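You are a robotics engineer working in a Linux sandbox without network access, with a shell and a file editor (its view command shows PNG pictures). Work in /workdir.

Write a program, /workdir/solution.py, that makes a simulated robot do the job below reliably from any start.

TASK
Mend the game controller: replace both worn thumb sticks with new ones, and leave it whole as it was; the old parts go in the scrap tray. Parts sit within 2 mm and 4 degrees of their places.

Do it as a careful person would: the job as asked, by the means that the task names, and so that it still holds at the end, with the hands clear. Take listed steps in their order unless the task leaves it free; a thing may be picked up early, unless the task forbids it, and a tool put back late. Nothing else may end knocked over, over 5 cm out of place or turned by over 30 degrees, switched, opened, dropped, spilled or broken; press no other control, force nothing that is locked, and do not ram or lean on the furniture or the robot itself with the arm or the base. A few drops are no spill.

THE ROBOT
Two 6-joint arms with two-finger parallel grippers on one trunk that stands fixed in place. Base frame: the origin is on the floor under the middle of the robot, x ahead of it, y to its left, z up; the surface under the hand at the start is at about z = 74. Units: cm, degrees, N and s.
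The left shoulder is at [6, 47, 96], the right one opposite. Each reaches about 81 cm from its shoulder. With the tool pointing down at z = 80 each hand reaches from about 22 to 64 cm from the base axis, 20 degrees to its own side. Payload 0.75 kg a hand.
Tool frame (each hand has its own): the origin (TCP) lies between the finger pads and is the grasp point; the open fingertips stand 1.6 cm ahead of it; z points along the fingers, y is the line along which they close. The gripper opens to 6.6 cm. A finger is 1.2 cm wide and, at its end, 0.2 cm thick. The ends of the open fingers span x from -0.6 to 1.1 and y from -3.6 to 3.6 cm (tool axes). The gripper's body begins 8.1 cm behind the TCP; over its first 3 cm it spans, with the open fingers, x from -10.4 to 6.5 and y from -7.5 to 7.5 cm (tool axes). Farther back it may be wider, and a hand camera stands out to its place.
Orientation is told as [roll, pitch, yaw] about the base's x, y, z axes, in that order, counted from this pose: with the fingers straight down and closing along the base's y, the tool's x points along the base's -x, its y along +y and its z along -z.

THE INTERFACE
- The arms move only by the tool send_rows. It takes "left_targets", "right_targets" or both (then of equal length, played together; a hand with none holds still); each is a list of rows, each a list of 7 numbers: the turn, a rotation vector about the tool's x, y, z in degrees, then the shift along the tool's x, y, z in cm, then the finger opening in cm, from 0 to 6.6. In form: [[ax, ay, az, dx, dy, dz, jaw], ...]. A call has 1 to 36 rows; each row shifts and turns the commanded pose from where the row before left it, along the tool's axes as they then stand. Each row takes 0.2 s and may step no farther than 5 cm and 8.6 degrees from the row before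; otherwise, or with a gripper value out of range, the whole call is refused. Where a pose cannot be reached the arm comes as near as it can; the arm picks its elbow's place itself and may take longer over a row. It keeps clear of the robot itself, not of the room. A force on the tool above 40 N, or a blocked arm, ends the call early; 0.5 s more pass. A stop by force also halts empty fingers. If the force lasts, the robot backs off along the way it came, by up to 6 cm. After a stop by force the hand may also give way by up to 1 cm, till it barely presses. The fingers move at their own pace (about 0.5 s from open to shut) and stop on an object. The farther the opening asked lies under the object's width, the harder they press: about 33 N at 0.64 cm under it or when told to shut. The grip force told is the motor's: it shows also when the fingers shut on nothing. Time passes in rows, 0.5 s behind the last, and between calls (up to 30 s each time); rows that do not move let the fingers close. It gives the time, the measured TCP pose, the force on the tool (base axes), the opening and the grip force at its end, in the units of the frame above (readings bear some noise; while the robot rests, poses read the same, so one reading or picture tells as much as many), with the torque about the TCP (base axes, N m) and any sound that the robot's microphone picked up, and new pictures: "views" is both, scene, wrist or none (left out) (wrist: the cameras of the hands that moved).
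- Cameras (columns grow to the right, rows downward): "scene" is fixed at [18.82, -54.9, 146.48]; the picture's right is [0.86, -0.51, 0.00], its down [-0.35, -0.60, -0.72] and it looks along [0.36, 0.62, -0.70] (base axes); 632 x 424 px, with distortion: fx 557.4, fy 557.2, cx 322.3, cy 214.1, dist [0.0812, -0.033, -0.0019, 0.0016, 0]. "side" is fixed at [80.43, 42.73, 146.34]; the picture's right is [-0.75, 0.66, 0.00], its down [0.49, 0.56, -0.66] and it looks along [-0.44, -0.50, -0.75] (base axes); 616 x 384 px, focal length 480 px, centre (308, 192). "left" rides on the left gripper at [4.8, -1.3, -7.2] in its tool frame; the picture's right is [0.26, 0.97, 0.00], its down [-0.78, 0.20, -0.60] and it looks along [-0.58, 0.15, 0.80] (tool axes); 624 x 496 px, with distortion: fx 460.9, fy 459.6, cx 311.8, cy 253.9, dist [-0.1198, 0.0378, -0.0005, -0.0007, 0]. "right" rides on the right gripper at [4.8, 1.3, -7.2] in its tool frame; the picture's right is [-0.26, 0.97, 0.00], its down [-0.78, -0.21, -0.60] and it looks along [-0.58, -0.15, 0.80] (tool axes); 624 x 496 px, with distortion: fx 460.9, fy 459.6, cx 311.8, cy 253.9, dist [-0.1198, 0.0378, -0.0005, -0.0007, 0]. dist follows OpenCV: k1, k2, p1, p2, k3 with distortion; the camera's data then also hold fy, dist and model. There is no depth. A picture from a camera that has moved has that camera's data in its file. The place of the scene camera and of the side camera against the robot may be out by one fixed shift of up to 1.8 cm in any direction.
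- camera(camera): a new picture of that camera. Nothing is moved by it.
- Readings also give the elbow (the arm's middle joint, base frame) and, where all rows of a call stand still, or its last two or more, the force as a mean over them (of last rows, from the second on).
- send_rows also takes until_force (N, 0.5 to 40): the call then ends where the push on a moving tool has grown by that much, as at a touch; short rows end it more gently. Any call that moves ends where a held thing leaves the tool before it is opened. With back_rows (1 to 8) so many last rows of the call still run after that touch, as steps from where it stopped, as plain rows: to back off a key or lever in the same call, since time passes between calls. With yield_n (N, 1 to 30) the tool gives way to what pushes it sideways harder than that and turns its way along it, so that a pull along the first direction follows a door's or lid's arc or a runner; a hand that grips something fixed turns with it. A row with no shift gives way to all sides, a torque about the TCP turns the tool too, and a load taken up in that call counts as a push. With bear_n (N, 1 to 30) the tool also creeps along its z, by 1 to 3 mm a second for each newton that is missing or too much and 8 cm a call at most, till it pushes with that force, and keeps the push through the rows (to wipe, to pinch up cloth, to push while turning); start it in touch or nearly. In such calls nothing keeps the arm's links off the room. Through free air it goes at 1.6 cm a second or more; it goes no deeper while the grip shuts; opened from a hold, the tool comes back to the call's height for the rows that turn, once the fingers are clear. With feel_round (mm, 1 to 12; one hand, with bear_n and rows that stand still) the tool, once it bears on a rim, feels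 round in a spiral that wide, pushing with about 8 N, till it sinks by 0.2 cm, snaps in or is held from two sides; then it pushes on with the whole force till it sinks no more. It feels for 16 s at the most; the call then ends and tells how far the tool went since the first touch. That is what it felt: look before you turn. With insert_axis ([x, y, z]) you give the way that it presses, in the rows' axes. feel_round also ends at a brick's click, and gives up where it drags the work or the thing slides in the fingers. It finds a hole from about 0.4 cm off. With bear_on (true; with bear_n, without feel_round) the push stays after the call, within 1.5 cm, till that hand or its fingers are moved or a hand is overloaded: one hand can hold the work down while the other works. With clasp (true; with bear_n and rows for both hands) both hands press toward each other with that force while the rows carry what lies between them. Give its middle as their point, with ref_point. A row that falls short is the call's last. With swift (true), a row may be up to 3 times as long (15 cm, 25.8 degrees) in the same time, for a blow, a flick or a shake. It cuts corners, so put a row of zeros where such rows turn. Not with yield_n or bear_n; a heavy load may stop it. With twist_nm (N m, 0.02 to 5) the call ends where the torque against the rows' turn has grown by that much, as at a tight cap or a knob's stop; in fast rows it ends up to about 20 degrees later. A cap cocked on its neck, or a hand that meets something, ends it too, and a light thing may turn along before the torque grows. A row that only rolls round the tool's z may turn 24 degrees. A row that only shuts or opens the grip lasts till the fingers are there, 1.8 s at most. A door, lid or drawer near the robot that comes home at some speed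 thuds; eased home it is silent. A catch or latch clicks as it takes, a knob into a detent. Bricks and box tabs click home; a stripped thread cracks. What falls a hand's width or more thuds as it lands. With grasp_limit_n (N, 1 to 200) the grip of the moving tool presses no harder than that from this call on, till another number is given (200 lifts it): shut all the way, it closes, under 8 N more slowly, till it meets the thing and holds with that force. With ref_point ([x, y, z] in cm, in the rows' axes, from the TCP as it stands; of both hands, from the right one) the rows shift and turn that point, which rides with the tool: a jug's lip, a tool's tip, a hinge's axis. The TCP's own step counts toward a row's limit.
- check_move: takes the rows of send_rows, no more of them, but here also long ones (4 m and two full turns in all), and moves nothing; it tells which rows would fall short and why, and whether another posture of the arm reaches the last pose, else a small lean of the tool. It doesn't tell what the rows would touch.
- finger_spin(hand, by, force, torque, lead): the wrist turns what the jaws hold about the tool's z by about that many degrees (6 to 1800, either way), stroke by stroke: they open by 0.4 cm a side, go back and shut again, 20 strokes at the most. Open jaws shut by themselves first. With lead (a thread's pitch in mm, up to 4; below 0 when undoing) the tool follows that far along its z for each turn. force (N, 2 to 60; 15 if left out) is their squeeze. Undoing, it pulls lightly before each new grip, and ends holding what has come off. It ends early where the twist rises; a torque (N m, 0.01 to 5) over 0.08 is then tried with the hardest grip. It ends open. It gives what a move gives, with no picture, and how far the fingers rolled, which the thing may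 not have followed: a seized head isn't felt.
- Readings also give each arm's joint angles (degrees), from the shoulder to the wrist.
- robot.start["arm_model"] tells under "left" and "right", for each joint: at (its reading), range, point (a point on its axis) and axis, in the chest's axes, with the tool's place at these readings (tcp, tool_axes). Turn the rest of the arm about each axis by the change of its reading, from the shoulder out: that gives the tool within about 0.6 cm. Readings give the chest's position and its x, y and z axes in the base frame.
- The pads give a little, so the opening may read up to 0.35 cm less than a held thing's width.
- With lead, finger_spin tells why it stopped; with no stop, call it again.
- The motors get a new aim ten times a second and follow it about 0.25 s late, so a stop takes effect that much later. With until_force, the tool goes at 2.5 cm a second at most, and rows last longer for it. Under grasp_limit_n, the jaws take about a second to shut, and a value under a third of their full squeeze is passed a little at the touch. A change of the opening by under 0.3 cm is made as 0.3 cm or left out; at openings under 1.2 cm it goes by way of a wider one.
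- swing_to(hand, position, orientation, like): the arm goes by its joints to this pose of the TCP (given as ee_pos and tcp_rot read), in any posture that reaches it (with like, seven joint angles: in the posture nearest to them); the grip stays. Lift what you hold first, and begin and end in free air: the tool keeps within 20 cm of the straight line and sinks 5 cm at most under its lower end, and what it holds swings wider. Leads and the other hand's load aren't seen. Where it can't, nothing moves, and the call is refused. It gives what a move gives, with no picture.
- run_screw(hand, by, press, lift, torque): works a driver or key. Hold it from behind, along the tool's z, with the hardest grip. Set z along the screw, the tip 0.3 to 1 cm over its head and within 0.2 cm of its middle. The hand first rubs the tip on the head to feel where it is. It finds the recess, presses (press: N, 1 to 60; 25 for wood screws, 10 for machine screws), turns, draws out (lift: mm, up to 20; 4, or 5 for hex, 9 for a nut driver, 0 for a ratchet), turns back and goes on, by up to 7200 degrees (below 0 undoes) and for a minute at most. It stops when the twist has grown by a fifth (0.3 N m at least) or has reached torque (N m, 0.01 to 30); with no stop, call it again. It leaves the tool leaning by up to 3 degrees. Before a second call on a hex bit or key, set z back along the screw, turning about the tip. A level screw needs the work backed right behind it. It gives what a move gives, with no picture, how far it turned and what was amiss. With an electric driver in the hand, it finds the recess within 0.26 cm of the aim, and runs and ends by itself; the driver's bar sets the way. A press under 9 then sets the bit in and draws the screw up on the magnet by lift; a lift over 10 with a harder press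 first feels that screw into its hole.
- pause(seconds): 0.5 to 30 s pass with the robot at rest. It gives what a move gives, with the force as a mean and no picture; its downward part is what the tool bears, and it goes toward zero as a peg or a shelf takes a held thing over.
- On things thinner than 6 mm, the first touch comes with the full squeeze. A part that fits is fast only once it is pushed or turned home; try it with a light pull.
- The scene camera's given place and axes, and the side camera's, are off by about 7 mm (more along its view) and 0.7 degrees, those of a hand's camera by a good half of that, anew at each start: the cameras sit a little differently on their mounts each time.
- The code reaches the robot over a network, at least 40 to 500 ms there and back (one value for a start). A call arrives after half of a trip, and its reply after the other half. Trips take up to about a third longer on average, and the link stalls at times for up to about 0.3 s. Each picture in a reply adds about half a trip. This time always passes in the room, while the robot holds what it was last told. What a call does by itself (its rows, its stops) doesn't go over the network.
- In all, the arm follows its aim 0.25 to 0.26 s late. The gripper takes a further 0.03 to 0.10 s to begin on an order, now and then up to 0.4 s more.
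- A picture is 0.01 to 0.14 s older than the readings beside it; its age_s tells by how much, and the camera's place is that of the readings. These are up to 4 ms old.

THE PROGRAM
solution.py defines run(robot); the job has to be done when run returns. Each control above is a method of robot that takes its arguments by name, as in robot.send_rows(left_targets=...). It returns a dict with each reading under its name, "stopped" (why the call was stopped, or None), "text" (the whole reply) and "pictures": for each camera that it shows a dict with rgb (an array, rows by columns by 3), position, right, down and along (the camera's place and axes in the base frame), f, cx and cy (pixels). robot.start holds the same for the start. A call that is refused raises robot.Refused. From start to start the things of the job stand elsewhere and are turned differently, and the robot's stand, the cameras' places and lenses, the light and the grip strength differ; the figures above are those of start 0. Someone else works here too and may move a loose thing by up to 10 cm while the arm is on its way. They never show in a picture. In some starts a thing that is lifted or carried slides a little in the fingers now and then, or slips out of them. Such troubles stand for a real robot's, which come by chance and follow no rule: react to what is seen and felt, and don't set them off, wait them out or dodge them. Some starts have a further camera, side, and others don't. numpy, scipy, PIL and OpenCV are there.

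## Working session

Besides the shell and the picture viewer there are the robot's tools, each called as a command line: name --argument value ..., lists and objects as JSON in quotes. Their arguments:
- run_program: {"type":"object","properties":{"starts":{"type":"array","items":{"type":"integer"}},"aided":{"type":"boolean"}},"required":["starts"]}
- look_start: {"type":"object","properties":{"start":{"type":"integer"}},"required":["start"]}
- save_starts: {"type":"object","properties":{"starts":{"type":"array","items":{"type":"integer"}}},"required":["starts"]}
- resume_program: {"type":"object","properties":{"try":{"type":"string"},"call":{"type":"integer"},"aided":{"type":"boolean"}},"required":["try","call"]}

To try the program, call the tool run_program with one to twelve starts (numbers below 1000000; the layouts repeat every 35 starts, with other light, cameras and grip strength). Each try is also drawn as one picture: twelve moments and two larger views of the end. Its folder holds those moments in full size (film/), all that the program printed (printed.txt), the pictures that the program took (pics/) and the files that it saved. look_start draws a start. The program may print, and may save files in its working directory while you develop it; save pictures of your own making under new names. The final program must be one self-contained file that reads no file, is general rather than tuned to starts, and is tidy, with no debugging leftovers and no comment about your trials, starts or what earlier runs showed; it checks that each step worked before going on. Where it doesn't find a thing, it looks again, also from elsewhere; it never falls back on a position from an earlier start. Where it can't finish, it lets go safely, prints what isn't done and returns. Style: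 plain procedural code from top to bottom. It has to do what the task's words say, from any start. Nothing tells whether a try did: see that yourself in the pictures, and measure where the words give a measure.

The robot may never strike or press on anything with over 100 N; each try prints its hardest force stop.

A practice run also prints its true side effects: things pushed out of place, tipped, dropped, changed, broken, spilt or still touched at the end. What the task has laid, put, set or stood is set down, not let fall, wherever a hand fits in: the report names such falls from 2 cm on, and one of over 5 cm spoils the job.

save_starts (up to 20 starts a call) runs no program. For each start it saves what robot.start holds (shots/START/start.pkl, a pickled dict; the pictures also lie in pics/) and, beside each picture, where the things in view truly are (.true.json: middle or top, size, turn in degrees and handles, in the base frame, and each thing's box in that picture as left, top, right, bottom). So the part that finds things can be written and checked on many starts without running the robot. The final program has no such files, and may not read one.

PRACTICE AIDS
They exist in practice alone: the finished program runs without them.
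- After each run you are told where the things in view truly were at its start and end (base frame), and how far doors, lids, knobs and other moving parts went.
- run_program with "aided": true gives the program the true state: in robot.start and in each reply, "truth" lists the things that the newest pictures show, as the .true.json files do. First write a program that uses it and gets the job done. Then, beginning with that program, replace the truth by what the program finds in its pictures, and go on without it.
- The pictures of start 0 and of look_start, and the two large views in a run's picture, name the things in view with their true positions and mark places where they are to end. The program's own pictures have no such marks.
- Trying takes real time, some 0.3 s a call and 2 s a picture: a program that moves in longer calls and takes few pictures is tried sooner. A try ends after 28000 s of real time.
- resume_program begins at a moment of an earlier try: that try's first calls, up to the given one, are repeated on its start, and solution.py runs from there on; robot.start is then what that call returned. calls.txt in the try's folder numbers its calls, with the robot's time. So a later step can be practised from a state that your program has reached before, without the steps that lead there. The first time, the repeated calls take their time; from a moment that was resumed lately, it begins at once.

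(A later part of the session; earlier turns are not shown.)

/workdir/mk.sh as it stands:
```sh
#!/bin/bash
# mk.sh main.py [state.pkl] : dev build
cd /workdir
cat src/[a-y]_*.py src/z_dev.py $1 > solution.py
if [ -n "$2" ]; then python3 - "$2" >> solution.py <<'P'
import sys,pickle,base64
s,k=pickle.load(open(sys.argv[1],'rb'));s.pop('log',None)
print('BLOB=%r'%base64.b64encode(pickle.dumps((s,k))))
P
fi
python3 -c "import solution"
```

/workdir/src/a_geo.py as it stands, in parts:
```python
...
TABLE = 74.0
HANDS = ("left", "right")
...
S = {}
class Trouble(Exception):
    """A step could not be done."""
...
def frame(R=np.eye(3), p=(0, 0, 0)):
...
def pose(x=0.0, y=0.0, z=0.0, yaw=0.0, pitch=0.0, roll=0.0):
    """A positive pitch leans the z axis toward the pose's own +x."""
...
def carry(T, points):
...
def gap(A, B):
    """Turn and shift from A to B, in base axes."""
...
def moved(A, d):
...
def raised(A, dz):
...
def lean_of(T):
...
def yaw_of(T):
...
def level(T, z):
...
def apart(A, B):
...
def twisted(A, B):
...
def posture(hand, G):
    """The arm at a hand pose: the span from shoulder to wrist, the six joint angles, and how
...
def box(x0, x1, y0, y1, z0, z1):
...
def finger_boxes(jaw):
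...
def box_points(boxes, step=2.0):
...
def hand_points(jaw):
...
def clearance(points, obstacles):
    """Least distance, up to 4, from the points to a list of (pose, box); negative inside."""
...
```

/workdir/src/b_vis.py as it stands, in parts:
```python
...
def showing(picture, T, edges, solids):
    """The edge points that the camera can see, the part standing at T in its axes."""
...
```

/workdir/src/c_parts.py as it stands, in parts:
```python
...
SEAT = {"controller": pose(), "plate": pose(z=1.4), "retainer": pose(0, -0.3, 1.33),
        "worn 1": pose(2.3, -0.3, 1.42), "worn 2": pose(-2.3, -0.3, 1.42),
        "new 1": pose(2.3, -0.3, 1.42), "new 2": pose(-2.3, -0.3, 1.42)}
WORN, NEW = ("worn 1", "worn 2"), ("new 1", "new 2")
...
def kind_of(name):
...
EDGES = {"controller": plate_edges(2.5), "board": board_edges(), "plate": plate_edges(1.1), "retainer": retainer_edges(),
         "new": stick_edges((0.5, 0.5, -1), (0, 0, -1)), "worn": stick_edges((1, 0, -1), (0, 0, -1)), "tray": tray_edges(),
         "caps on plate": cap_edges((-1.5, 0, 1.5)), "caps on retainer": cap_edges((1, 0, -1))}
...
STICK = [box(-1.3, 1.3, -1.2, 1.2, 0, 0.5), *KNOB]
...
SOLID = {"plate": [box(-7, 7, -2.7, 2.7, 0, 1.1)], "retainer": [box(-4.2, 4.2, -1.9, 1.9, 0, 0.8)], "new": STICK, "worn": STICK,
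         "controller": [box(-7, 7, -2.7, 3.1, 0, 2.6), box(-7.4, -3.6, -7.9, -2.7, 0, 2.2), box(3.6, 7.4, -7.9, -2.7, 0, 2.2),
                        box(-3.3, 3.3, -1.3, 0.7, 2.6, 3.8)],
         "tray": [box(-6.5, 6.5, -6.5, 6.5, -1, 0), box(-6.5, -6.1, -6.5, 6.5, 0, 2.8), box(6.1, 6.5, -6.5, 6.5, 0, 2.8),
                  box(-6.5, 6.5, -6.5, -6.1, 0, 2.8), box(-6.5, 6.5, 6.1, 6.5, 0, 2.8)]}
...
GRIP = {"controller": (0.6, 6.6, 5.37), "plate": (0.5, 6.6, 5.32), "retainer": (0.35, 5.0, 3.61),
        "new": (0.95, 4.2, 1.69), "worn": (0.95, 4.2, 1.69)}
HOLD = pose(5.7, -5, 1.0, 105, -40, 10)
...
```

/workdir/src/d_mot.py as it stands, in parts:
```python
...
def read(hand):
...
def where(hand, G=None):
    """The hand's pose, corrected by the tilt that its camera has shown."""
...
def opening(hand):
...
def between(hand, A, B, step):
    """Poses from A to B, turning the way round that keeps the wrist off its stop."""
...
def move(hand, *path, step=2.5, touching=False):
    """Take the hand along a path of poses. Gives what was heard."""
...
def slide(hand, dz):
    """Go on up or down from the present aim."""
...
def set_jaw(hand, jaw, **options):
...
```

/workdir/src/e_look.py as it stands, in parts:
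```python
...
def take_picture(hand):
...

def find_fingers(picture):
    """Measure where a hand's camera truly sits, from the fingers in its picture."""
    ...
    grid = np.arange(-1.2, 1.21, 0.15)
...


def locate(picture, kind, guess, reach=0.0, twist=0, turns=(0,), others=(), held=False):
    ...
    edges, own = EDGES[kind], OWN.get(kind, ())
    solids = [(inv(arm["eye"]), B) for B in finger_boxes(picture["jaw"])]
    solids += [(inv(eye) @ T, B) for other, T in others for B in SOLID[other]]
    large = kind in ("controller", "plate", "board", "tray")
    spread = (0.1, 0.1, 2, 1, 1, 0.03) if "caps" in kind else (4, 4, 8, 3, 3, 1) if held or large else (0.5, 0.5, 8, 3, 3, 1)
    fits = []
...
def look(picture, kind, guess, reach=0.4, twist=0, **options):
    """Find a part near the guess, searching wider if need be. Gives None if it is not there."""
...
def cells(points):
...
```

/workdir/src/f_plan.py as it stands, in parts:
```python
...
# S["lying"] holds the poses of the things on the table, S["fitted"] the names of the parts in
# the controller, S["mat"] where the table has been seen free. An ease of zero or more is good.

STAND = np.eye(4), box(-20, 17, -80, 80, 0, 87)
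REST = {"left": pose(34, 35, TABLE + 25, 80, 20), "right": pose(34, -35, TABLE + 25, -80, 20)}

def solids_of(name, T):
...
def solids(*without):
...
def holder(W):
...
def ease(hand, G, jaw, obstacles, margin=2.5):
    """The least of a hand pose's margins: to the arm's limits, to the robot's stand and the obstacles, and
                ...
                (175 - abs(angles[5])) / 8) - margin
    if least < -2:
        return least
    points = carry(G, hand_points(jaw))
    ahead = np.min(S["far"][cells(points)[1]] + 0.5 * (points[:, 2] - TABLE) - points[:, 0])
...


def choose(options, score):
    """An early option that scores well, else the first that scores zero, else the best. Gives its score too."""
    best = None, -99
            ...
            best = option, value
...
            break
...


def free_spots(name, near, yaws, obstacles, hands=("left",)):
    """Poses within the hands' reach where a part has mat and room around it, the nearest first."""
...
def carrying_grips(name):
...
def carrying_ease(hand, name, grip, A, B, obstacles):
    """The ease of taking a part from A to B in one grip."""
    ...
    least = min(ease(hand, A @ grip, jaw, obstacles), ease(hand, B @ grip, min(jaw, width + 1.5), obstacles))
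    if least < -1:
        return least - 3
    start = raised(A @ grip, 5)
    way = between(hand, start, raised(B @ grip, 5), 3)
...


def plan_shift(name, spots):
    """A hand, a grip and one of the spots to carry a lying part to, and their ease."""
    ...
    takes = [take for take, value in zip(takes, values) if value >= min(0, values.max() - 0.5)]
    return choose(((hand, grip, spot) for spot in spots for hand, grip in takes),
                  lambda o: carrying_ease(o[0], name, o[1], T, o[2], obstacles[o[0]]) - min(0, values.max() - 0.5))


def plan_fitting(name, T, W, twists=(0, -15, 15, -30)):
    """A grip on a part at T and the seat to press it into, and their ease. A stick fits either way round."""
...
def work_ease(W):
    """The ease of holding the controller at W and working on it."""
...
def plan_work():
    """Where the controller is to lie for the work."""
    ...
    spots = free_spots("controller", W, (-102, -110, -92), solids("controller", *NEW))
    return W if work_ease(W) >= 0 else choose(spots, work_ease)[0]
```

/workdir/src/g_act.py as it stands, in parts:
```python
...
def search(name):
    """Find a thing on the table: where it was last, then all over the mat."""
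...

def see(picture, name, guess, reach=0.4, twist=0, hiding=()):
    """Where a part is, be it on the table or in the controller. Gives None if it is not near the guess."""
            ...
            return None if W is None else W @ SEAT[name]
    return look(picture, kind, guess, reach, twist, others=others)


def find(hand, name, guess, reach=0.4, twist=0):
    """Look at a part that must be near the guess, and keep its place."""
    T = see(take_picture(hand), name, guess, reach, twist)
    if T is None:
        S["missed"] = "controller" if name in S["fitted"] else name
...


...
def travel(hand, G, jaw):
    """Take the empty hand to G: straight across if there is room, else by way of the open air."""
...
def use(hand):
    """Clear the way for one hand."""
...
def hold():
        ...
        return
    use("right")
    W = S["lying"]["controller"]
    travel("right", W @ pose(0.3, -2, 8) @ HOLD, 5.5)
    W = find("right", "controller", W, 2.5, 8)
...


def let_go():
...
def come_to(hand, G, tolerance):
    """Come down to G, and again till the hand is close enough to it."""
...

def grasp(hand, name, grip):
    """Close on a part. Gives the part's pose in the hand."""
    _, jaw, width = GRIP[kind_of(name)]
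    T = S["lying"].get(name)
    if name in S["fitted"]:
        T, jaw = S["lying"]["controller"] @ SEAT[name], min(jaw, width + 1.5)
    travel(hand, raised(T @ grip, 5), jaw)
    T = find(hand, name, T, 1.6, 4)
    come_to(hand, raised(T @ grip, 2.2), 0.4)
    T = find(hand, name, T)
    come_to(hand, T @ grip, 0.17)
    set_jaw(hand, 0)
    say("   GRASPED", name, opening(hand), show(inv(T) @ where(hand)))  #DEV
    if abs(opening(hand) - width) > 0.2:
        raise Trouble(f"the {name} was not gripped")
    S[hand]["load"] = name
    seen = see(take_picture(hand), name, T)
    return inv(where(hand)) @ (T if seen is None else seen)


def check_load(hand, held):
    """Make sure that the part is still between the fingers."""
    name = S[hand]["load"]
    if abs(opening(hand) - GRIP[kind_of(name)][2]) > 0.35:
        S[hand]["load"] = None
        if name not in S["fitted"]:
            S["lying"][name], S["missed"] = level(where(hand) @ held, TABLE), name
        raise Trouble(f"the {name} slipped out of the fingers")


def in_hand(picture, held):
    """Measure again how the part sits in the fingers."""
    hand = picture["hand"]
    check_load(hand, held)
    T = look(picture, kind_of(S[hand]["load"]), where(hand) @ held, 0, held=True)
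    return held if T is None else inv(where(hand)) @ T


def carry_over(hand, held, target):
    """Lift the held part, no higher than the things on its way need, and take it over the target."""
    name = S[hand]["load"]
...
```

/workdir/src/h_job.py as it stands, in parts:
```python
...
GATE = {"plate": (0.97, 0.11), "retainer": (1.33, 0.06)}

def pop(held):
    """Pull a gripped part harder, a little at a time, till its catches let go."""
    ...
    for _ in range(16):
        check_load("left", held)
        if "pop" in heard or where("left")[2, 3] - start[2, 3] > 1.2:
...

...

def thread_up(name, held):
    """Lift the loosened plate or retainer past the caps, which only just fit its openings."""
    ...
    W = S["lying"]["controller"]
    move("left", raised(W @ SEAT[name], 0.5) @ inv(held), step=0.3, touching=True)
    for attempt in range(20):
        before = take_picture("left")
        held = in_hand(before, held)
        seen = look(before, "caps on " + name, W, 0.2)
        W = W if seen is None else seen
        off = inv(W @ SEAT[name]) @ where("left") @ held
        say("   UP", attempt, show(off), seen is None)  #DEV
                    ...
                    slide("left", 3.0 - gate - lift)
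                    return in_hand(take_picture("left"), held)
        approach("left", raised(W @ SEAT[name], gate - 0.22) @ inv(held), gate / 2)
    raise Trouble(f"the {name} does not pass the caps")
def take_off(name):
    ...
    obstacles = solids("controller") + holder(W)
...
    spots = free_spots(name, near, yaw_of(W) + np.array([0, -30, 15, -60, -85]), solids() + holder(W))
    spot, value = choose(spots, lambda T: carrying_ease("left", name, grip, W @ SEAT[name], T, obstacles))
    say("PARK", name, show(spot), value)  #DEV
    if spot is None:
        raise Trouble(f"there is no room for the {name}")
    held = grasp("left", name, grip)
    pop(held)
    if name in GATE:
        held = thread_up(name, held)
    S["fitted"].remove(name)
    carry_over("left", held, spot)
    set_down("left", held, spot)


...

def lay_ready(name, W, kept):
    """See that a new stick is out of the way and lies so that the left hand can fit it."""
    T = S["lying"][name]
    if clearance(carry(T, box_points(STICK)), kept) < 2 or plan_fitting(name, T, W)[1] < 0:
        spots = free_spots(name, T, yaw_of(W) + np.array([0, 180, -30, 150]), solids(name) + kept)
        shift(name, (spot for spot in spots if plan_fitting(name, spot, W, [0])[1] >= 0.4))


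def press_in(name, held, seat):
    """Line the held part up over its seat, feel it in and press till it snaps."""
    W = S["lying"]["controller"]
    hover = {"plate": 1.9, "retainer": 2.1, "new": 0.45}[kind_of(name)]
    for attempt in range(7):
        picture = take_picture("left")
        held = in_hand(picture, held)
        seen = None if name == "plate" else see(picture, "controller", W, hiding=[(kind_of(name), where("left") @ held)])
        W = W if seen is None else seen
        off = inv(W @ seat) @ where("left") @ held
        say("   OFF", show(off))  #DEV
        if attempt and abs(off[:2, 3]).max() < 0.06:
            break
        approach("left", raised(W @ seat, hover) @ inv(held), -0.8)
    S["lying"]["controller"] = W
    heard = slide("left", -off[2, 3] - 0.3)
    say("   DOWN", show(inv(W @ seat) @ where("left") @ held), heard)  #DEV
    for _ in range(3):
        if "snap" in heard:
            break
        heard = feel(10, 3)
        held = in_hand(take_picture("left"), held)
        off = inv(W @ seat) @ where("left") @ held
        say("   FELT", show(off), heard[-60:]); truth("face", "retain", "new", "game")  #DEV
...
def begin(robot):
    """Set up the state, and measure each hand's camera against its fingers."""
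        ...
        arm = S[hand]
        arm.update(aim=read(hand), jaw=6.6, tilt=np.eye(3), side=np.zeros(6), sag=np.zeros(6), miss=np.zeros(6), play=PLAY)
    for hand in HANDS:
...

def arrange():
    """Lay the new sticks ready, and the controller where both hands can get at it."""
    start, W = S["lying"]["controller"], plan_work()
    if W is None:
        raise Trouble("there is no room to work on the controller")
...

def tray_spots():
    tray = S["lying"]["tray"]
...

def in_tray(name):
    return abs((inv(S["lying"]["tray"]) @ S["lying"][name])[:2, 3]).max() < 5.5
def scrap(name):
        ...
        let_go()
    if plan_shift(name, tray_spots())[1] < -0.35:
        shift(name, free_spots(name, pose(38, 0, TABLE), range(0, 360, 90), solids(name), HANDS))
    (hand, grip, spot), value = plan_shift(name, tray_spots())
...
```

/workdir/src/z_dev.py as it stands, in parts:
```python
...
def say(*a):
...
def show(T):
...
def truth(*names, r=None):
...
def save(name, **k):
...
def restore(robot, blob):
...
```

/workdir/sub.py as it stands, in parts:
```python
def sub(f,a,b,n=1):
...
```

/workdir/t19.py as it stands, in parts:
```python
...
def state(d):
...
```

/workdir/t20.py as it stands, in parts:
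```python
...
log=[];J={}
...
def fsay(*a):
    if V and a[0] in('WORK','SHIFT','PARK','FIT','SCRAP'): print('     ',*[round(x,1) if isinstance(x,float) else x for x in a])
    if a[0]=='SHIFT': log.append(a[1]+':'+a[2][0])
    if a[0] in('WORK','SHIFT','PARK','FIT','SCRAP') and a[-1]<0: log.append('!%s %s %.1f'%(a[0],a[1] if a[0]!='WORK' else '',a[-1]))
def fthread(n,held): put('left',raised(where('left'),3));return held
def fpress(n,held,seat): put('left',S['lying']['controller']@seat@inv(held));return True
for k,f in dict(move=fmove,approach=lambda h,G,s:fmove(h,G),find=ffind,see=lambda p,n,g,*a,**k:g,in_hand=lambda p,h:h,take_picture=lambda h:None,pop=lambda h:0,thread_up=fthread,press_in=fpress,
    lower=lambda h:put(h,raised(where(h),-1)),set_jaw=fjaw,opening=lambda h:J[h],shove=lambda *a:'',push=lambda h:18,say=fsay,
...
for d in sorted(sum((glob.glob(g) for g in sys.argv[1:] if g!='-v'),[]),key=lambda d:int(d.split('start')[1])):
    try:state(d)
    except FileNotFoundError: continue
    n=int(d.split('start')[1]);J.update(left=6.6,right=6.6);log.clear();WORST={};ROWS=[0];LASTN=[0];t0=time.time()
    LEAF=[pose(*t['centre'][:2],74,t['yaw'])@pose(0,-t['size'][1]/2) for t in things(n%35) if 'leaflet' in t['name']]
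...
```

```bash
cd /workdir && cp -r src src_v1 && python3 - <<'E'
from sub import sub
import re
# ---- planning
sub('f','''STAND = np.eye(4), box(-20, 17, -80, 80, 0, 87)
''','''STAND = [(np.eye(4), box(-20, 19, -80, 80, 0, 86)), (np.eye(4), box(-20, 17.5, -80, 80, 0, 89))]
''')
sub('f','An ease of zero or more is good.','An ease of zero is good; at -2\n# the hand touches something or the arm is at a limit.')
sub('f','''    return min(least, ahead, clearance(points, [STAND, *obstacles]) - 0.5)''','''    room = clearance(points, STAND + obstacles) - 0.5
    return min(least, ahead, room, 4 * room)''')
sub('f','''    return choose(((hand, grip, spot) for spot in spots for hand, grip in takes),
                  lambda o: carrying_ease(o[0], name, o[1], T, o[2], obstacles[o[0]]) - min(0, values.max() - 0.5))''','''    return choose(((hand, grip, spot) for spot in spots for hand, grip in takes),
                  lambda o: carrying_ease(o[0], name, o[1], T, o[2], obstacles[o[0]]), min(0, values.max() - 0.5))''')
sub('f','''def choose(options, score):
    """An early option that scores well, else the first that scores zero, else the best. Gives its score too."""''','''def choose(options, score, enough=0):
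    """An early option that scores well, else the first that scores enough, else the best. Gives its score too."""''')
sub('f','if best[1] >= max(0, 0.5 - n / 200):','if best[1] >= enough + max(0, 0.5 - n / 200):')
sub('f','''    if least < -1:
        return least - 3
''','''    if least < -2:
        return least - 3
''')
sub('f','W if work_ease(W) >= 0 else','W if work_ease(W) >= -0.5 else')
sub('c','"new": (0.95, 4.2, 1.69), "worn": (0.95, 4.2, 1.69)','"new": (0.95, 4.4, 1.69), "worn": (0.95, 4.4, 1.69)')
# ---- acting
s=open('src/g_act.py').read()
s=s.replace('''    return look(picture, kind, guess, reach, twist, others=others)
''','''    return look(picture, kind, guess, reach, twist, others=others, turns=turns)
''').replace('def see(picture, name, guess, reach=0.4, twist=0, hiding=()):','def see(picture, name, guess, reach=0.4, twist=0, hiding=(), turns=(0,)):')
s=s.replace('''    T = see(take_picture(hand), name, guess, reach, twist)
''','''    T = see(take_picture(hand), name, guess, reach, twist, turns=(0, 90) if name in NEW else (0,))
''')
s=s[:s.index('def grasp(')]+'''def grasp(hand, name, grip):
    """Close on a part, and measure how it sits in the hand."""
    _, jaw, width = GRIP[kind_of(name)]
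    guess = S["lying"]["controller"] @ SEAT[name] if name in S["fitted"] else S["lying"][name]
    travel(hand, raised(guess @ grip, 5), jaw)
    T = find(hand, name, guess, 1.6, 4)
    if twisted(T, guess) > 45:
        raise Trouble(f"the {name} is turned otherwise than it seemed")
    come_to(hand, raised(T @ grip, 2.2), 0.4)
    T = find(hand, name, T)
    come_to(hand, T @ grip, 0.17)
    set_jaw(hand, 0)
    say("   GRASPED", name, opening(hand), show(inv(T) @ where(hand)))  #DEV
    if abs(opening(hand) - width) > 0.2:
        raise Trouble(f"the {name} was not gripped")
    seen = see(take_picture(hand), name, T)
    S[hand].update(load=name, held=inv(where(hand)) @ (T if seen is None else seen))


def load_of(hand):
    """The pose of the part in the hand."""
    return where(hand) @ S[hand]["held"]


def placing(hand, T):
    """The hand's pose that brings its part to T."""
    return T @ inv(S[hand]["held"])


def check_load(hand):
    """Make sure that the part is still between the fingers."""
    name = S[hand]["load"]
    if abs(opening(hand) - GRIP[kind_of(name)][2]) > 0.35:
        S[hand]["load"] = None
        if name not in S["fitted"]:
            S["lying"][name], S["missed"] = level(load_of(hand), TABLE), name
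        raise Trouble(f"the {name} slipped out of the fingers")


def look_at_load(hand):
    """Measure again how the part sits in the fingers. Gives the picture."""
    picture = take_picture(hand)
    check_load(hand)
    T = look(picture, kind_of(S[hand]["load"]), load_of(hand), 0, held=True)
    if T is not None:
        S[hand]["held"] = inv(where(hand)) @ T
    return picture


def carry_over(hand, target):
    """Lift the held part, no higher than the things on its way need, and take it over the target."""
    name, held = S[hand]["load"], S[hand]["held"]
    points, obstacles = box_points(SOLID[kind_of(name)]), solids(name)
    for height, room in ((1.5, 2), (3.8, 0.8), (4.8, 0)):
        ends = [placing(hand, raised(T, max(0, S["lying"][name][2, 3] + height - T[2, 3]))) for T in (load_of(hand), target)]
        if min(clearance(carry(G @ held, points), obstacles) for G in [ends[0], *between(hand, *ends, 1)]) > room:
            break
    heard = move(hand, ends[0], step=0.8) + move(hand, ends[1], step=2)
    check_load(hand)
    if "stopped" in heard:
        raise Trouble(f"the {hand} hand was stopped while it carried the {name}")


def lower(hand):
    """Go down till the held part bears, then take the weight off it."""
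    for _ in range(14):
        z = where(hand)[2, 3]
        slide(hand, -0.5)
        short = where(hand)[2, 3] - z + 0.5
        if short > 0.3:
            slide(hand, short)
            return


def release(hand):
    S[hand]["load"] = None
    set_jaw(hand, float(np.clip(opening(hand) + 1.5, 3.2, 6.6)))
    move(hand, raised(where(hand), 4.5), step=0.8)


def set_down(hand, spot):
    """Carry the held part to the spot, put it down, let go, and see that it lies there."""
    name = S[hand]["load"]
    carry_over(hand, spot)
    look_at_load(hand)
    move(hand, placing(hand, raised(spot, 1.5)), placing(hand, raised(spot, 1.0)), step=0.5)
    check_load(hand)
    lower(hand)
    S["lying"][name] = level(load_of(hand), load_of(hand)[2, 3])
    release(hand)
    find(hand, name, S["lying"][name])


def shift(name, plan, value):
    """Carry a lying part as planned."""
    if value < -2:
        raise Trouble(f"there is no way to move the {name}")
    hand, grip, spot = plan
    say("SHIFT", name, hand, show(grip), show(S["lying"][name]), "->", show(spot), value)  #DEV
    use(hand)
    grasp(hand, name, grip)
    set_down(hand, level(spot, S["lying"][name][2, 3]))


def plan_in_stages(name, spots, yaws, kept=()):
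    """Plan to carry a stick to one of the spots. If it lies badly for that, first carry it to the middle
    of the mat, where both hands can get at it."""
    plan = plan_shift(name, spots())
    if plan[1] < -1:
        middle = free_spots(name, pose(40, 0, TABLE), yaws, [*solids(name), *kept], HANDS)
        shift(name, *plan_shift(name, (T for T in middle if apart(T, S["lying"][name]) > 3)))
        plan = plan_shift(name, spots())
    return plan
'''
s=s.replace('''        return
    use("right")
''','''        return
    arrange()
    use("right")
''')
open('src/g_act.py','w').write(s)

s=open('src/h_job.py').read()
s=s.replace('def pop(held):','def pop():').replace('check_load("left", held)','check_load("left")').replace('def thread_up(name, held):','def thread_up(name):')
s=s.replace('''    move("left", raised(W @ SEAT[name], 0.5) @ inv(held), step''','''    move("left", placing("left", raised(W @ SEAT[name], 0.5)), step''')
s=s.replace('''        before = take_picture("left")
        held = in_hand(before, held)
''','''        before = look_at_load("left")
''').replace('where("left") @ held','load_of("left")')
s=s.replace('''                    return in_hand(take_picture("left"), held)
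''','''                    look_at_load("left")
                    return
''').replace('raised(W @ SEAT[name], gate - 0.22) @ inv(held)','placing("left", raised(W @ SEAT[name], gate - 0.22))')
s=s.replace('''    near = W @ (pose(0, -14) if name in WORN else pose(-18, 0))
''','''    near = level(S["lying"]["tray"], W[2, 3]) if name in WORN else W @ pose(-18, 0)
''')
s=s.replace('''    if spot is None:
        raise Trouble(f"there is no room for the {name}")
    held = grasp("left", name, grip)
    pop(held)
    if name in GATE:
        held = thread_up(name, held)
    S["fitted"].remove(name)
    carry_over("left", held, spot)
    set_down("left", held, spot)
''','''    if value < -2:
        raise Trouble(f"there is no room for the {name}")
    grasp("left", name, grip)
    if S.get("loosened") != name:
        pop()
    S["loosened"] = name
    if name in GATE:
        thread_up(name)
    S["fitted"].remove(name)
    S["lying"][name] = spot
    set_down("left", spot)
''')
a=s.index('def lay_ready');b=s.index('def press_in')
s=s[:a]+s[b:]
s=s.replace('def press_in(name, held, seat):','def press_in(name, seat):').replace('''        picture = take_picture("left")
        held = in_hand(picture, held)
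''','''        picture = look_at_load("left")
''').replace('raised(W @ seat, hover) @ inv(held)','placing("left", raised(W @ seat, hover))').replace('''        held = in_hand(take_picture("left"), held)
''','''        look_at_load("left")
''').replace('''    held = in_hand(take_picture("left"), held); say("   HOME", show(inv(W @ seat) @ load_of("left"))); truth("face", "retain", "new", "game")  #DEV''','''    look_at_load("left"); say("   HOME", show(inv(W @ seat) @ load_of("left"))); truth("face", "retain", "new", "game")  #DEV''')
s=s.replace('''    held = grasp("left", name, grip)
    carry_over("left", held, W @ seat)
    for _ in range(3):
        if press_in(name, held, seat):
            break
    else:
        raise''','''    grasp("left", name, grip)
    carry_over("left", W @ seat)
    if not any(press_in(name, seat) for _ in range(2)):
        raise''')
a=s.index('def arrange');b=s.index('def tray_spots')
s=s[:a]+s[b:]
s=s[:s.index('    if plan_shift(name, tray_spots())')]+'''    plan, value = plan_in_stages(name, tray_spots, range(0, 360, 90))
    if value < -2:
        raise Trouble(f"there is no way to get the {name} into the tray")
    hand, grip, spot = plan
    say("SCRAP", name, hand, show(grip), show(spot), value)  #DEV
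    use(hand)
    grasp(hand, name, grip)
    tray = S["lying"]["tray"]
    view = level(tray, spot[2, 3] + 4.4) @ pose(yaw=yaw_of(spot @ grip) - yaw_of(tray)) @ pose(-3)
    carry_over(hand, frame(spot[:3, :3], view[:3, 3]))
    seen = find(hand, "tray", tray, 2.5, 4)
    set_down(hand, level(seen @ inv(tray) @ spot, seen[2, 3] + 0.4))


def put_back():
    """Lay the controller where it was found."""
    if S["holding"]:
        let_go()
    W, home = S["lying"]["controller"], S["home"]
    free = clearance(carry(home, box_points(SOLID["controller"])), solids("controller")) > 0.5
    if free and (apart(W, home) > 2.5 or twisted(W, home) > 15):
        shift("controller", *plan_shift("controller", [home]))


def recover():
    """After a mishap: set down what a hand still holds, let go, and look for what was missed."""
    for hand in HANDS:
        name = S[hand]["load"]
        if name in S["fitted"]:
            lower(hand)
            release(hand)
        elif name:
            set_down(hand, S["lying"][name])
        elif (hand == "left" or not S["holding"]) and where(hand)[2, 3] < TABLE + 8:
            release(hand)
    if "missed" in S:
        search(S["missed"])
        del S["missed"]


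STEPS = [("find the parts", survey),
         *((f"take the {name} off", take_off, name) for name in ("plate", "retainer", *WORN)),
         *((f"put the {name} on", put_on, name) for name in (*NEW, "retainer", "plate")),
         *((f"put the {name} in the tray", scrap, name) for name in WORN), ("put the controller back", put_back)]
'''
s=s.replace('arm.update(aim=read(hand), jaw=6.6, tilt','arm.update(aim=read(hand), jaw=6.6, load=None, tilt')
open('src/h_job.py','w').write(s)
open('src/g_act.py','a').write('''

def lay_ready(name, W, kept):
    """See that a new stick is out of the way and lies so that the left hand can fit it."""
    if clearance(carry(S["lying"][name], box_points(STICK)), kept) > 1.5 and plan_fitting(name, S["lying"][name], W)[1] > -0.5:
        return
    yaws = yaw_of(W) + np.array([0, 180, -30, 150, 90, -90])

    def spots():
        free = free_spots(name, S["lying"][name], yaws[:4], solids(name) + kept)
        return (T for T in free if plan_fitting(name, T, W, [0])[1] >= 0.4)
    shift(name, *plan_in_stages(name, spots, yaws))


def arrange():
    """Lay the new sticks ready, and the controller where both hands can get at it."""
    start, W = S["lying"]["controller"], plan_work()
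    if W is None:
        raise Trouble("there is no room to work on the controller")
    say("WORK", show(start), "->", show(W), work_ease(W))  #DEV
    way = [moved(start, t * gap(start, W)) for t in np.linspace(0, 1, 5)]
    for name in NEW:
        if name not in S["fitted"]:
            lay_ready(name, W, holder(W) + [solid for T in way for solid in solids_of("controller", T)])
    if W is not start:
        shift("controller", *plan_shift("controller", [W]))
''')
sub('g','def plan_in_stages(name, spots, yaws, kept=()):','def plan_in_stages(name, spots, yaws):')
sub('g','[*solids(name), *kept], HANDS)','solids(name), HANDS)')
sub('t20.py','''def fthread(n,held): put('left',raised(where('left'),3));return held
def fpress(n,held,seat): put('left',S['lying']['controller']@seat@inv(held));return True''','''def fthread(n): put('left',raised(where('left'),3))
def fpress(n,seat): put('left',placing('left',S['lying']['controller']@seat));return True''')
sub('t20.py','in_hand=lambda p,h:h,','look_at_load=lambda h:0,')
sub('t20.py','pop=lambda h:0','pop=lambda:0')
sub('t20.py',"J.update(left=6.6,right=6.6);","J.update(left=6.6,right=6.6);S['left']['load']=S['right']['load']=None;")
E
cat > main.py <<'E'


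def attempt(step, *arguments):
    """Do a step; after a mishap, put things right and try it again."""
    for tries in range(6):
        try:
            if tries:
                recover()
            step(*arguments)
            return True
        except Trouble as trouble:
            print(trouble); say("TROUBLE", trouble); take_picture("left"); truth("")
    return False


def run(robot):
    if "BLOB" in globals():
        first = restore(robot, BLOB)["next"]
    else:
        begin(robot); first = 0
    for k, (words, *step) in list(enumerate(STEPS))[first:LAST]:
        say("=====", k, words)
        if not attempt(*step):
            print("Not done:", words)
            break
        save("s%d" % (k + 1), next=k + 1)
    if S["holding"]:
        let_go()
    for hand in HANDS:
        travel(hand, REST[hand], 6.6)
LAST = 99
E
./mk.sh main.py; grep -n "held" src/h_job.py; (timeout 550 python3 -u t20.py runs/028_start* > /tmp/a.txt & timeout 550 python3 -u t20.py runs/03[12]_start* > /tmp/b.txt; wait); cat /tmp/a.txt /tmp/b.txt
```

```text
106:    """Line the held part up over its seat, feel it in and press till it snaps."""
0 8s [947] new 1:l controller:l worn 1:l worn 2:l controller:l [9 r long 44.0] [10 l long 46.0] [10 r long 44.0]
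3 5s [642] controller:r !SCRAP worn 1 -0.7 worn 2:l !SCRAP worn 2 -0.6 controller:r [9 l j1 -2.9] [10 r span -3.7] [10 r j1 -2.2]
6 5s [623] controller:l !SCRAP worn 2 -0.7 controller:l [9 l j1 -2.4]
8 7s [686] controller:l !PARK retainer -1.0 !FIT retainer -1.0 worn 2:l controller:l
13 14s [938] new 1:l new 2:l controller:l worn 1:l worn 2:l controller:l [3 l arm 0.7] [10 r long 41.0]
15 8s [846] new 2:l controller:l worn 2:l controller:l [10 r long 44.0]
19 9s [701] new 1:l new 2:l controller:l !SCRAP worn 2 -0.8 controller:l [3 l arm 0.7] [9 l span -2.1] [9 l j1 -2.1]
21 5s [755] controller:r worn 1:l worn 2:l controller:r
23 29s [827] new 2:r !SHIFT new 2 -0.2 controller:l worn 1:l controller:l [1 r long 37.0] [11 l long 37.0]
25 24s [1076] new 1:l new 2:l !SHIFT new 2 -1.7 new 2:l controller:l worn 1:l worn 2:l !SCRAP worn 2 -0.7 controller:l [9 r long 44.0] [10 r long 46.0]
31 5s [660] controller:l controller:l
107 5s [522] !FIT new 1 -0.4 worn 1:l
109 7s [711] new 2:r controller:l controller:l
110 12s [659] new 1:l new 2:l controller:l !SCRAP worn 1 -0.5 controller:l [9 l span 0.5] [9 l j1 -2.1] [10 l span -2.5] [10 l j1 -2.1]
112 6s [716] worn 1:l worn 2:l [10 r long 44.0]
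114 6s [738] !WORK  -0.4 worn 1:l worn 2:l [10 r long 49.0]
115 6s [764] controller:l worn 2:l controller:l
116 7s [712] new 1:l controller:l worn 2:l controller:l [9 r long 41.0]
117 6s [766] new 1:l controller:l worn 1:l !SCRAP worn 2 -0.7 controller:l [9 r long 49.0] [9 r span 0.4] [9 r j1 -2.1] [10 l j1 -3.1]
118 12s [994] new 1:l new 2:l controller:l worn 1:l worn 2:l controller:l [10 l long 44.0]
154 12s [964] new 1:l controller:l worn 1:l worn 2:l controller:l [3 l arm 0.7] [9 r long 44.0] [10 r long 49.0]
```

```bash
cd /workdir && python3 - <<'E'
from sub import sub
sub('h','''    view = level(tray, spot[2, 3] + 4.4) @ pose(yaw=yaw_of(spot @ grip) - yaw_of(tray)) @ pose(-3)
    carry_over(hand, frame(spot[:3, :3], view[:3, 3]))
''','''    carry_over(hand, tray_view(look_at_load(hand), spot))
''')
sub('h','''def in_tray(''','''def tray_view(picture, spot):
    """Where to hold a stick, turned as at its spot, for the hand's camera to see most of the tray."""
    hand, tray = picture["hand"], S["lying"]["tray"]

    def worth(T):
        G = placing(hand, T)
        seen = showing(picture, inv(G @ S[hand]["eye"]) @ tray, EDGES["tray"], fingers_in(picture))
        return min(seen.sum(), 120) - 2 * apart(T, spot) + 50 * min(0, ease(hand, G, 2.0, solids(S[hand]["load"])))
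    return max((frame(spot[:3, :3], carry(tray, (x, y, 4.6))) for x in range(-8, 9, 2) for y in range(-8, 9, 2)), key=worth)


def in_tray(''')
sub('e','''    solids = [(inv(arm["eye"]), B) for B in finger_boxes(picture["jaw"])]
    solids += [(inv(eye) @ T, B) for other, T in others for B in SOLID[other]]
''','''    solids = fingers_in(picture) + [(inv(eye) @ T, B) for other, T in others for B in SOLID[other]]
''')
sub('e','''def find_fingers(''','''def fingers_in(picture):
    return [(inv(S[picture["hand"]]["eye"]), B) for B in finger_boxes(picture["jaw"])]


def find_fingers(''')
sub('t20.py','look_at_load=lambda h:0,','look_at_load=lambda h:dict(PIC[0],hand=h,jaw=1.69),')
sub('t20.py','try:state(d)','try:PIC=state(d)')
sub('h','''    seen = find(hand, "tray", tray, 2.5, 4)
''','''    say("   VIEW", show(inv(tray) @ where(hand)), showing(dict(look_at_load(hand)), inv(where(hand) @ S[hand]["eye"]) @ tray, EDGES["tray"], fingers_in(dict(hand=hand, jaw=1.69))).sum())  #DEV
    seen = find(hand, "tray", tray, 2.5, 4)
''')
sub('t20.py',"    if a[0]=='SHIFT': log","    if a[0]=='   VIEW': log.append('V%d'%a[2])\n    if a[0]=='SHIFT': log")
E
./mk.sh main.py;  (timeout 550 python3 -u t20.py runs/028_start* > /tmp/a.txt & timeout 550 python3 -u t20.py runs/03[12]_start* > /tmp/b.txt; wait); cat /tmp/a.txt /tmp/b.txt;  python3 -u t20.py -v runs/028_start25 runs/028_start8
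```

```text
0 9s [946] new 1:l controller:l worn 1:l V125 worn 2:l V113 controller:l [9 r long 44.0] [10 l long 46.0] [10 r long 44.0]
3 6s [639] controller:r !SCRAP worn 1 -0.7 V110 worn 2:l !SCRAP worn 2 -0.6 V70 controller:r
6 5s [618] controller:l V110 !SCRAP worn 2 -0.7 V119 controller:l
8 8s [688] controller:l !PARK retainer -1.0 !FIT retainer -1.0 V99 worn 2:l V99 controller:l
13 15s [939] new 1:l new 2:l controller:l worn 1:l V99 worn 2:l V98 controller:l [3 l arm 0.7] [10 r long 41.0]
15 9s [852] new 2:l controller:l V88 worn 2:l V99 controller:l [10 r long 44.0]
19 9s [699] new 1:l new 2:l controller:l V95 !SCRAP worn 2 -0.8 V93 controller:l [3 l arm 0.7]
21 6s [755] controller:r worn 1:l V107 worn 2:l V107 controller:r
23 30s [829] new 2:r !SHIFT new 2 -0.2 controller:l worn 1:l V121 V113 controller:l [1 r long 37.0] [11 l long 37.0]
25 26s [1071] new 1:l new 2:l !SHIFT new 2 -1.7 new 2:l controller:l worn 1:l V64 worn 2:l !SCRAP worn 2 -0.7 V84 controller:l [9 r long 44.0] [10 r long 46.0]
31 6s [662] controller:l V119 V103 controller:l
107 6s [527] !FIT new 1 -0.4 worn 1:l V85 V89
109 8s [719] new 2:r controller:l V110 V82 controller:l
110 12s [652] new 1:l new 2:l controller:l !SCRAP worn 1 -0.5 V94 V90 controller:l
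112 8s [718] worn 1:l V81 worn 2:l V114 [10 r long 44.0]
114 6s [744] !WORK  -0.4 worn 1:l V108 worn 2:l V99 [10 r long 49.0]
115 6s [769] controller:l V129 worn 2:l V124 controller:l
116 8s [713] new 1:l controller:l V106 worn 2:l V108 controller:l [9 r long 41.0]
117 7s [769] new 1:l controller:l worn 1:l V100 !SCRAP worn 2 -0.7 V98 controller:l [9 r long 49.0]
118 12s [992] new 1:l new 2:l controller:l worn 1:l V115 worn 2:l V95 controller:l [10 l long 44.0]
154 12s [961] new 1:l controller:l worn 1:l V91 worn 2:l V82 controller:l [3 l arm 0.7] [9 r long 44.0] [10 r long 49.0]
      WORK (37 -9 y-98 p0) -> (41 -0 y-102 p0) 0.0
      SHIFT controller left (0 0 y180 p35) (37 -9 y-98 p0) -> (41 -0 y-102 p0) 1.5
      PARK plate (34 16 y-132 p0) 1.1
      PARK retainer (23 19 y-162 p0) -1.0
      PARK worn 1 (29 6 y-132 p0) 0.4
      PARK worn 2 (44 10 y-102 p0) 2.2
      FIT new 1 (0 0 y-0 p20) 0.9
      FIT new 2 (0 0 y-30 p20) 0.6
      FIT retainer (0 0 y180 p20) -1.0
      FIT plate (0 0 y180 p20) 1.1
      SCRAP worn 1 right (0 0 y90 p20) (47 -26 y-1 p0) 0.3
      SHIFT worn 2 left (0 0 y180 p20) (44 10 y-102 p0) -> (29 1 y180 p0) 0.7
      SCRAP worn 2 right (0 0 y180 p20) (42 -30 y89 p0) 0.3
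      SHIFT controller left (0 0 y180 p35) (41 -0 y-102 p0) -> (37 -9 y-98 p0) 1.9
8 7s [688] controller:l !PARK retainer -1.0 !FIT retainer -1.0 V99 worn 2:l V99 controller:l
      WORK (50 11 y-72 p0) -> (50 10 y-102 p0) 0.5
      SHIFT new 1 left (0 0 y60 p35) (71 29 y120 p0) -> (50 30 y-132 p0) 0.0
      SHIFT new 2 left (0 0 y60 p35) (60 6 y116 p0) -> (40 -0 y78 p0) -1.7
      SHIFT new 2 left (0 0 y0 p20) (40 -0 y78 p0) -> (36 16 y78 p0) 0.6
      SHIFT controller left (0 0 y180 p20) (50 11 y-72 p0) -> (50 10 y-102 p0) 2.2
      PARK plate (60 24 y-87 p0) 1.1
      PARK retainer (48 24 y173 p0) 0.6
      PARK worn 1 (40 22 y-102 p0) 0.9
      PARK worn 2 (34 22 y-102 p0) 1.1
      FIT new 1 (0 0 y180 p20) 0.9
      FIT new 2 (0 0 y-0 p20) 0.8
      FIT retainer (0 0 y180 p20) 1.3
      FIT plate (0 0 y180 p20) 1.1
      SHIFT worn 1 left (0 0 y60 p20) (40 22 y-102 p0) -> (40 -0 y0 p0) 1.6
      SCRAP worn 1 right (0 0 y180 p20) (58 -14 y-3 p0) 0.3
      SHIFT worn 2 left (0 0 y60 p20) (34 22 y-102 p0) -> (40 -0 y0 p0) 1.6
      SCRAP worn 2 right (0 0 y180 p35) (62 -14 y-3 p0) -0.7
      SHIFT controller left (0 0 y180 p20) (50 10 y-102 p0) -> (50 11 y-72 p0) 2.2
25 25s [1071] new 1:l new 2:l !SHIFT new 2 -1.7 new 2:l controller:l worn 1:l V64 worn 2:l !SCRAP worn 2 -0.7 V84 controller:l [9 r long 44.0] [10 r long 46.0]
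```

```bash
cd /workdir && cat > t21.py <<'E'
exec(open('t20.py').read().split("for d in sorted")[0])
def parts(hand,G,jaw,obs):
    span, a, _ = posture(hand, frame(S[hand]["tilt"].T @ G[:3, :3], G[:3, 3]));p=carry(G,hand_points(jaw))
    return np.array([60.6-span-2.5,(-9-a[1])/2.5-2.5,(120-abs(a[3]))/8-2.5,(a[4]-2)/8-2.5,(175-abs(a[5]))/8-2.5,np.min(S["far"][cells(p)[1]] + 0.5 * (p[:, 2] - TABLE) - p[:, 0]),clearance(p,STAND)-.5,clearance(p,obs)-.5])
if __name__=='__main__':
    state('runs/028_start25');T=S['lying']['new 2'];print(T[:3,3],S['far'][::20])
    for h in HANDS:
        for v,g in sorted(((ease(h,T@g,4.4,solids('new 2')),g) for g in carrying_grips('new 2')),key=lambda o:-o[0])[:4]:
            print(h,round(v,2),round(yaw_of(g)),round(norm(lean_of(g))),parts(h,T@g,4.4,solids('new 2')),parts(h,raised(T@g,5),4.4,solids('new 2')))
E
python3 t21.py
```

```text
[59.8   5.75 74.  ] [50.   50.   50.   50.   50.   66.75 67.   67.5  72.25 63.   63.5  65.25 65.25 67.5  72.25 71.75 72.5  73.75 68.   50.  ]
left -1.47 30 35 [ 2.16  1.59 10.97  1.22 -1.47  4.68  3.5  -0.05] [ 2.21  3.69 11.15  1.84 -1.69  7.18  3.5   3.5 ]
left -1.67 60 35 [-0.51 -1.67  8.3   3.65  4.03  3.51  3.5   0.8 ] [-0.42  0.42  8.53  4.13  3.65  6.01  3.5   3.5 ]
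left -2.14 0 35 [ 0.77  0.3   9.9   2.42  2.35  2.46  3.5  -0.54] [ 0.79  2.33 10.12  3.    2.04  4.96  3.5   3.23]
left -6.29 0 20 [-3.56 -6.29 11.77  6.49  0.54  1.93  3.5   0.16] [-3.72 -4.43 11.78  7.07  0.48  4.43  3.5   3.21]
right -7.35 90 35 [-5.43 -7.35 10.62  4.1   0.23  2.28  3.5   0.07] [-5.35 -5.54 10.72  4.64  0.06  4.78  3.5   3.5 ]
right -7.35 120 35 [-5.01 -7.35 11.23  3.89 -0.89  1.46  3.5  -0.54] [-4.93 -5.54 11.3   4.45 -1.    3.96  3.5   3.5 ]
right -8.45 150 35 [-8.45 -7.29  8.93  5.42  3.91 -0.3   3.5   0.4 ] [-8.38 -5.57  9.04  5.9   3.63  2.2   3.5   3.23]
right -9.54 60 35 [-9.54 -7.27  8.66  5.85  4.72  3.51  3.5   0.8 ] [-9.47 -5.58  8.76  6.31  4.44  6.01  3.5   3.5 ]
```

```bash
cd /workdir && ls && wc -l src/*.py main.py
```

```text
ba.py
dev.py
dv.py
e1.py
e10.py
e11.py
e12.py
e13.py
e14.py
e2.py
e20.py
e3.py
e4.py
e5.py
e6.py
e7.py
e8.py
e9.py
hold.pkl
lay.py
lg.sh
lib11.py
log.txt
main.py
main_job.py
mk.sh
mont.py
mot0.py
pics
runs
shots
sm.py
solution.py
src
src_v1
start0
sub.py
summ.py
t1.py
t10.py
t11.py
t12.py
t13.py
t14.py
t15.py
t16.py
t17.py
t18.py
t19.py
t2.py
t20.py
t21.py
t22.py
t3.py
t4.py
t5.py
t6.py
t7.py
t8.py
t9.py
v
vis0.py
  154 src/a_geo.py
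  153 src/b_vis.py
   78 src/c_parts.py
  148 src/d_mot.py
  114 src/e_look.py
  133 src/f_plan.py
  304 src/g_act.py
  249 src/h_job.py
   42 src/z_dev.py
   31 main.py
 1406 total
```

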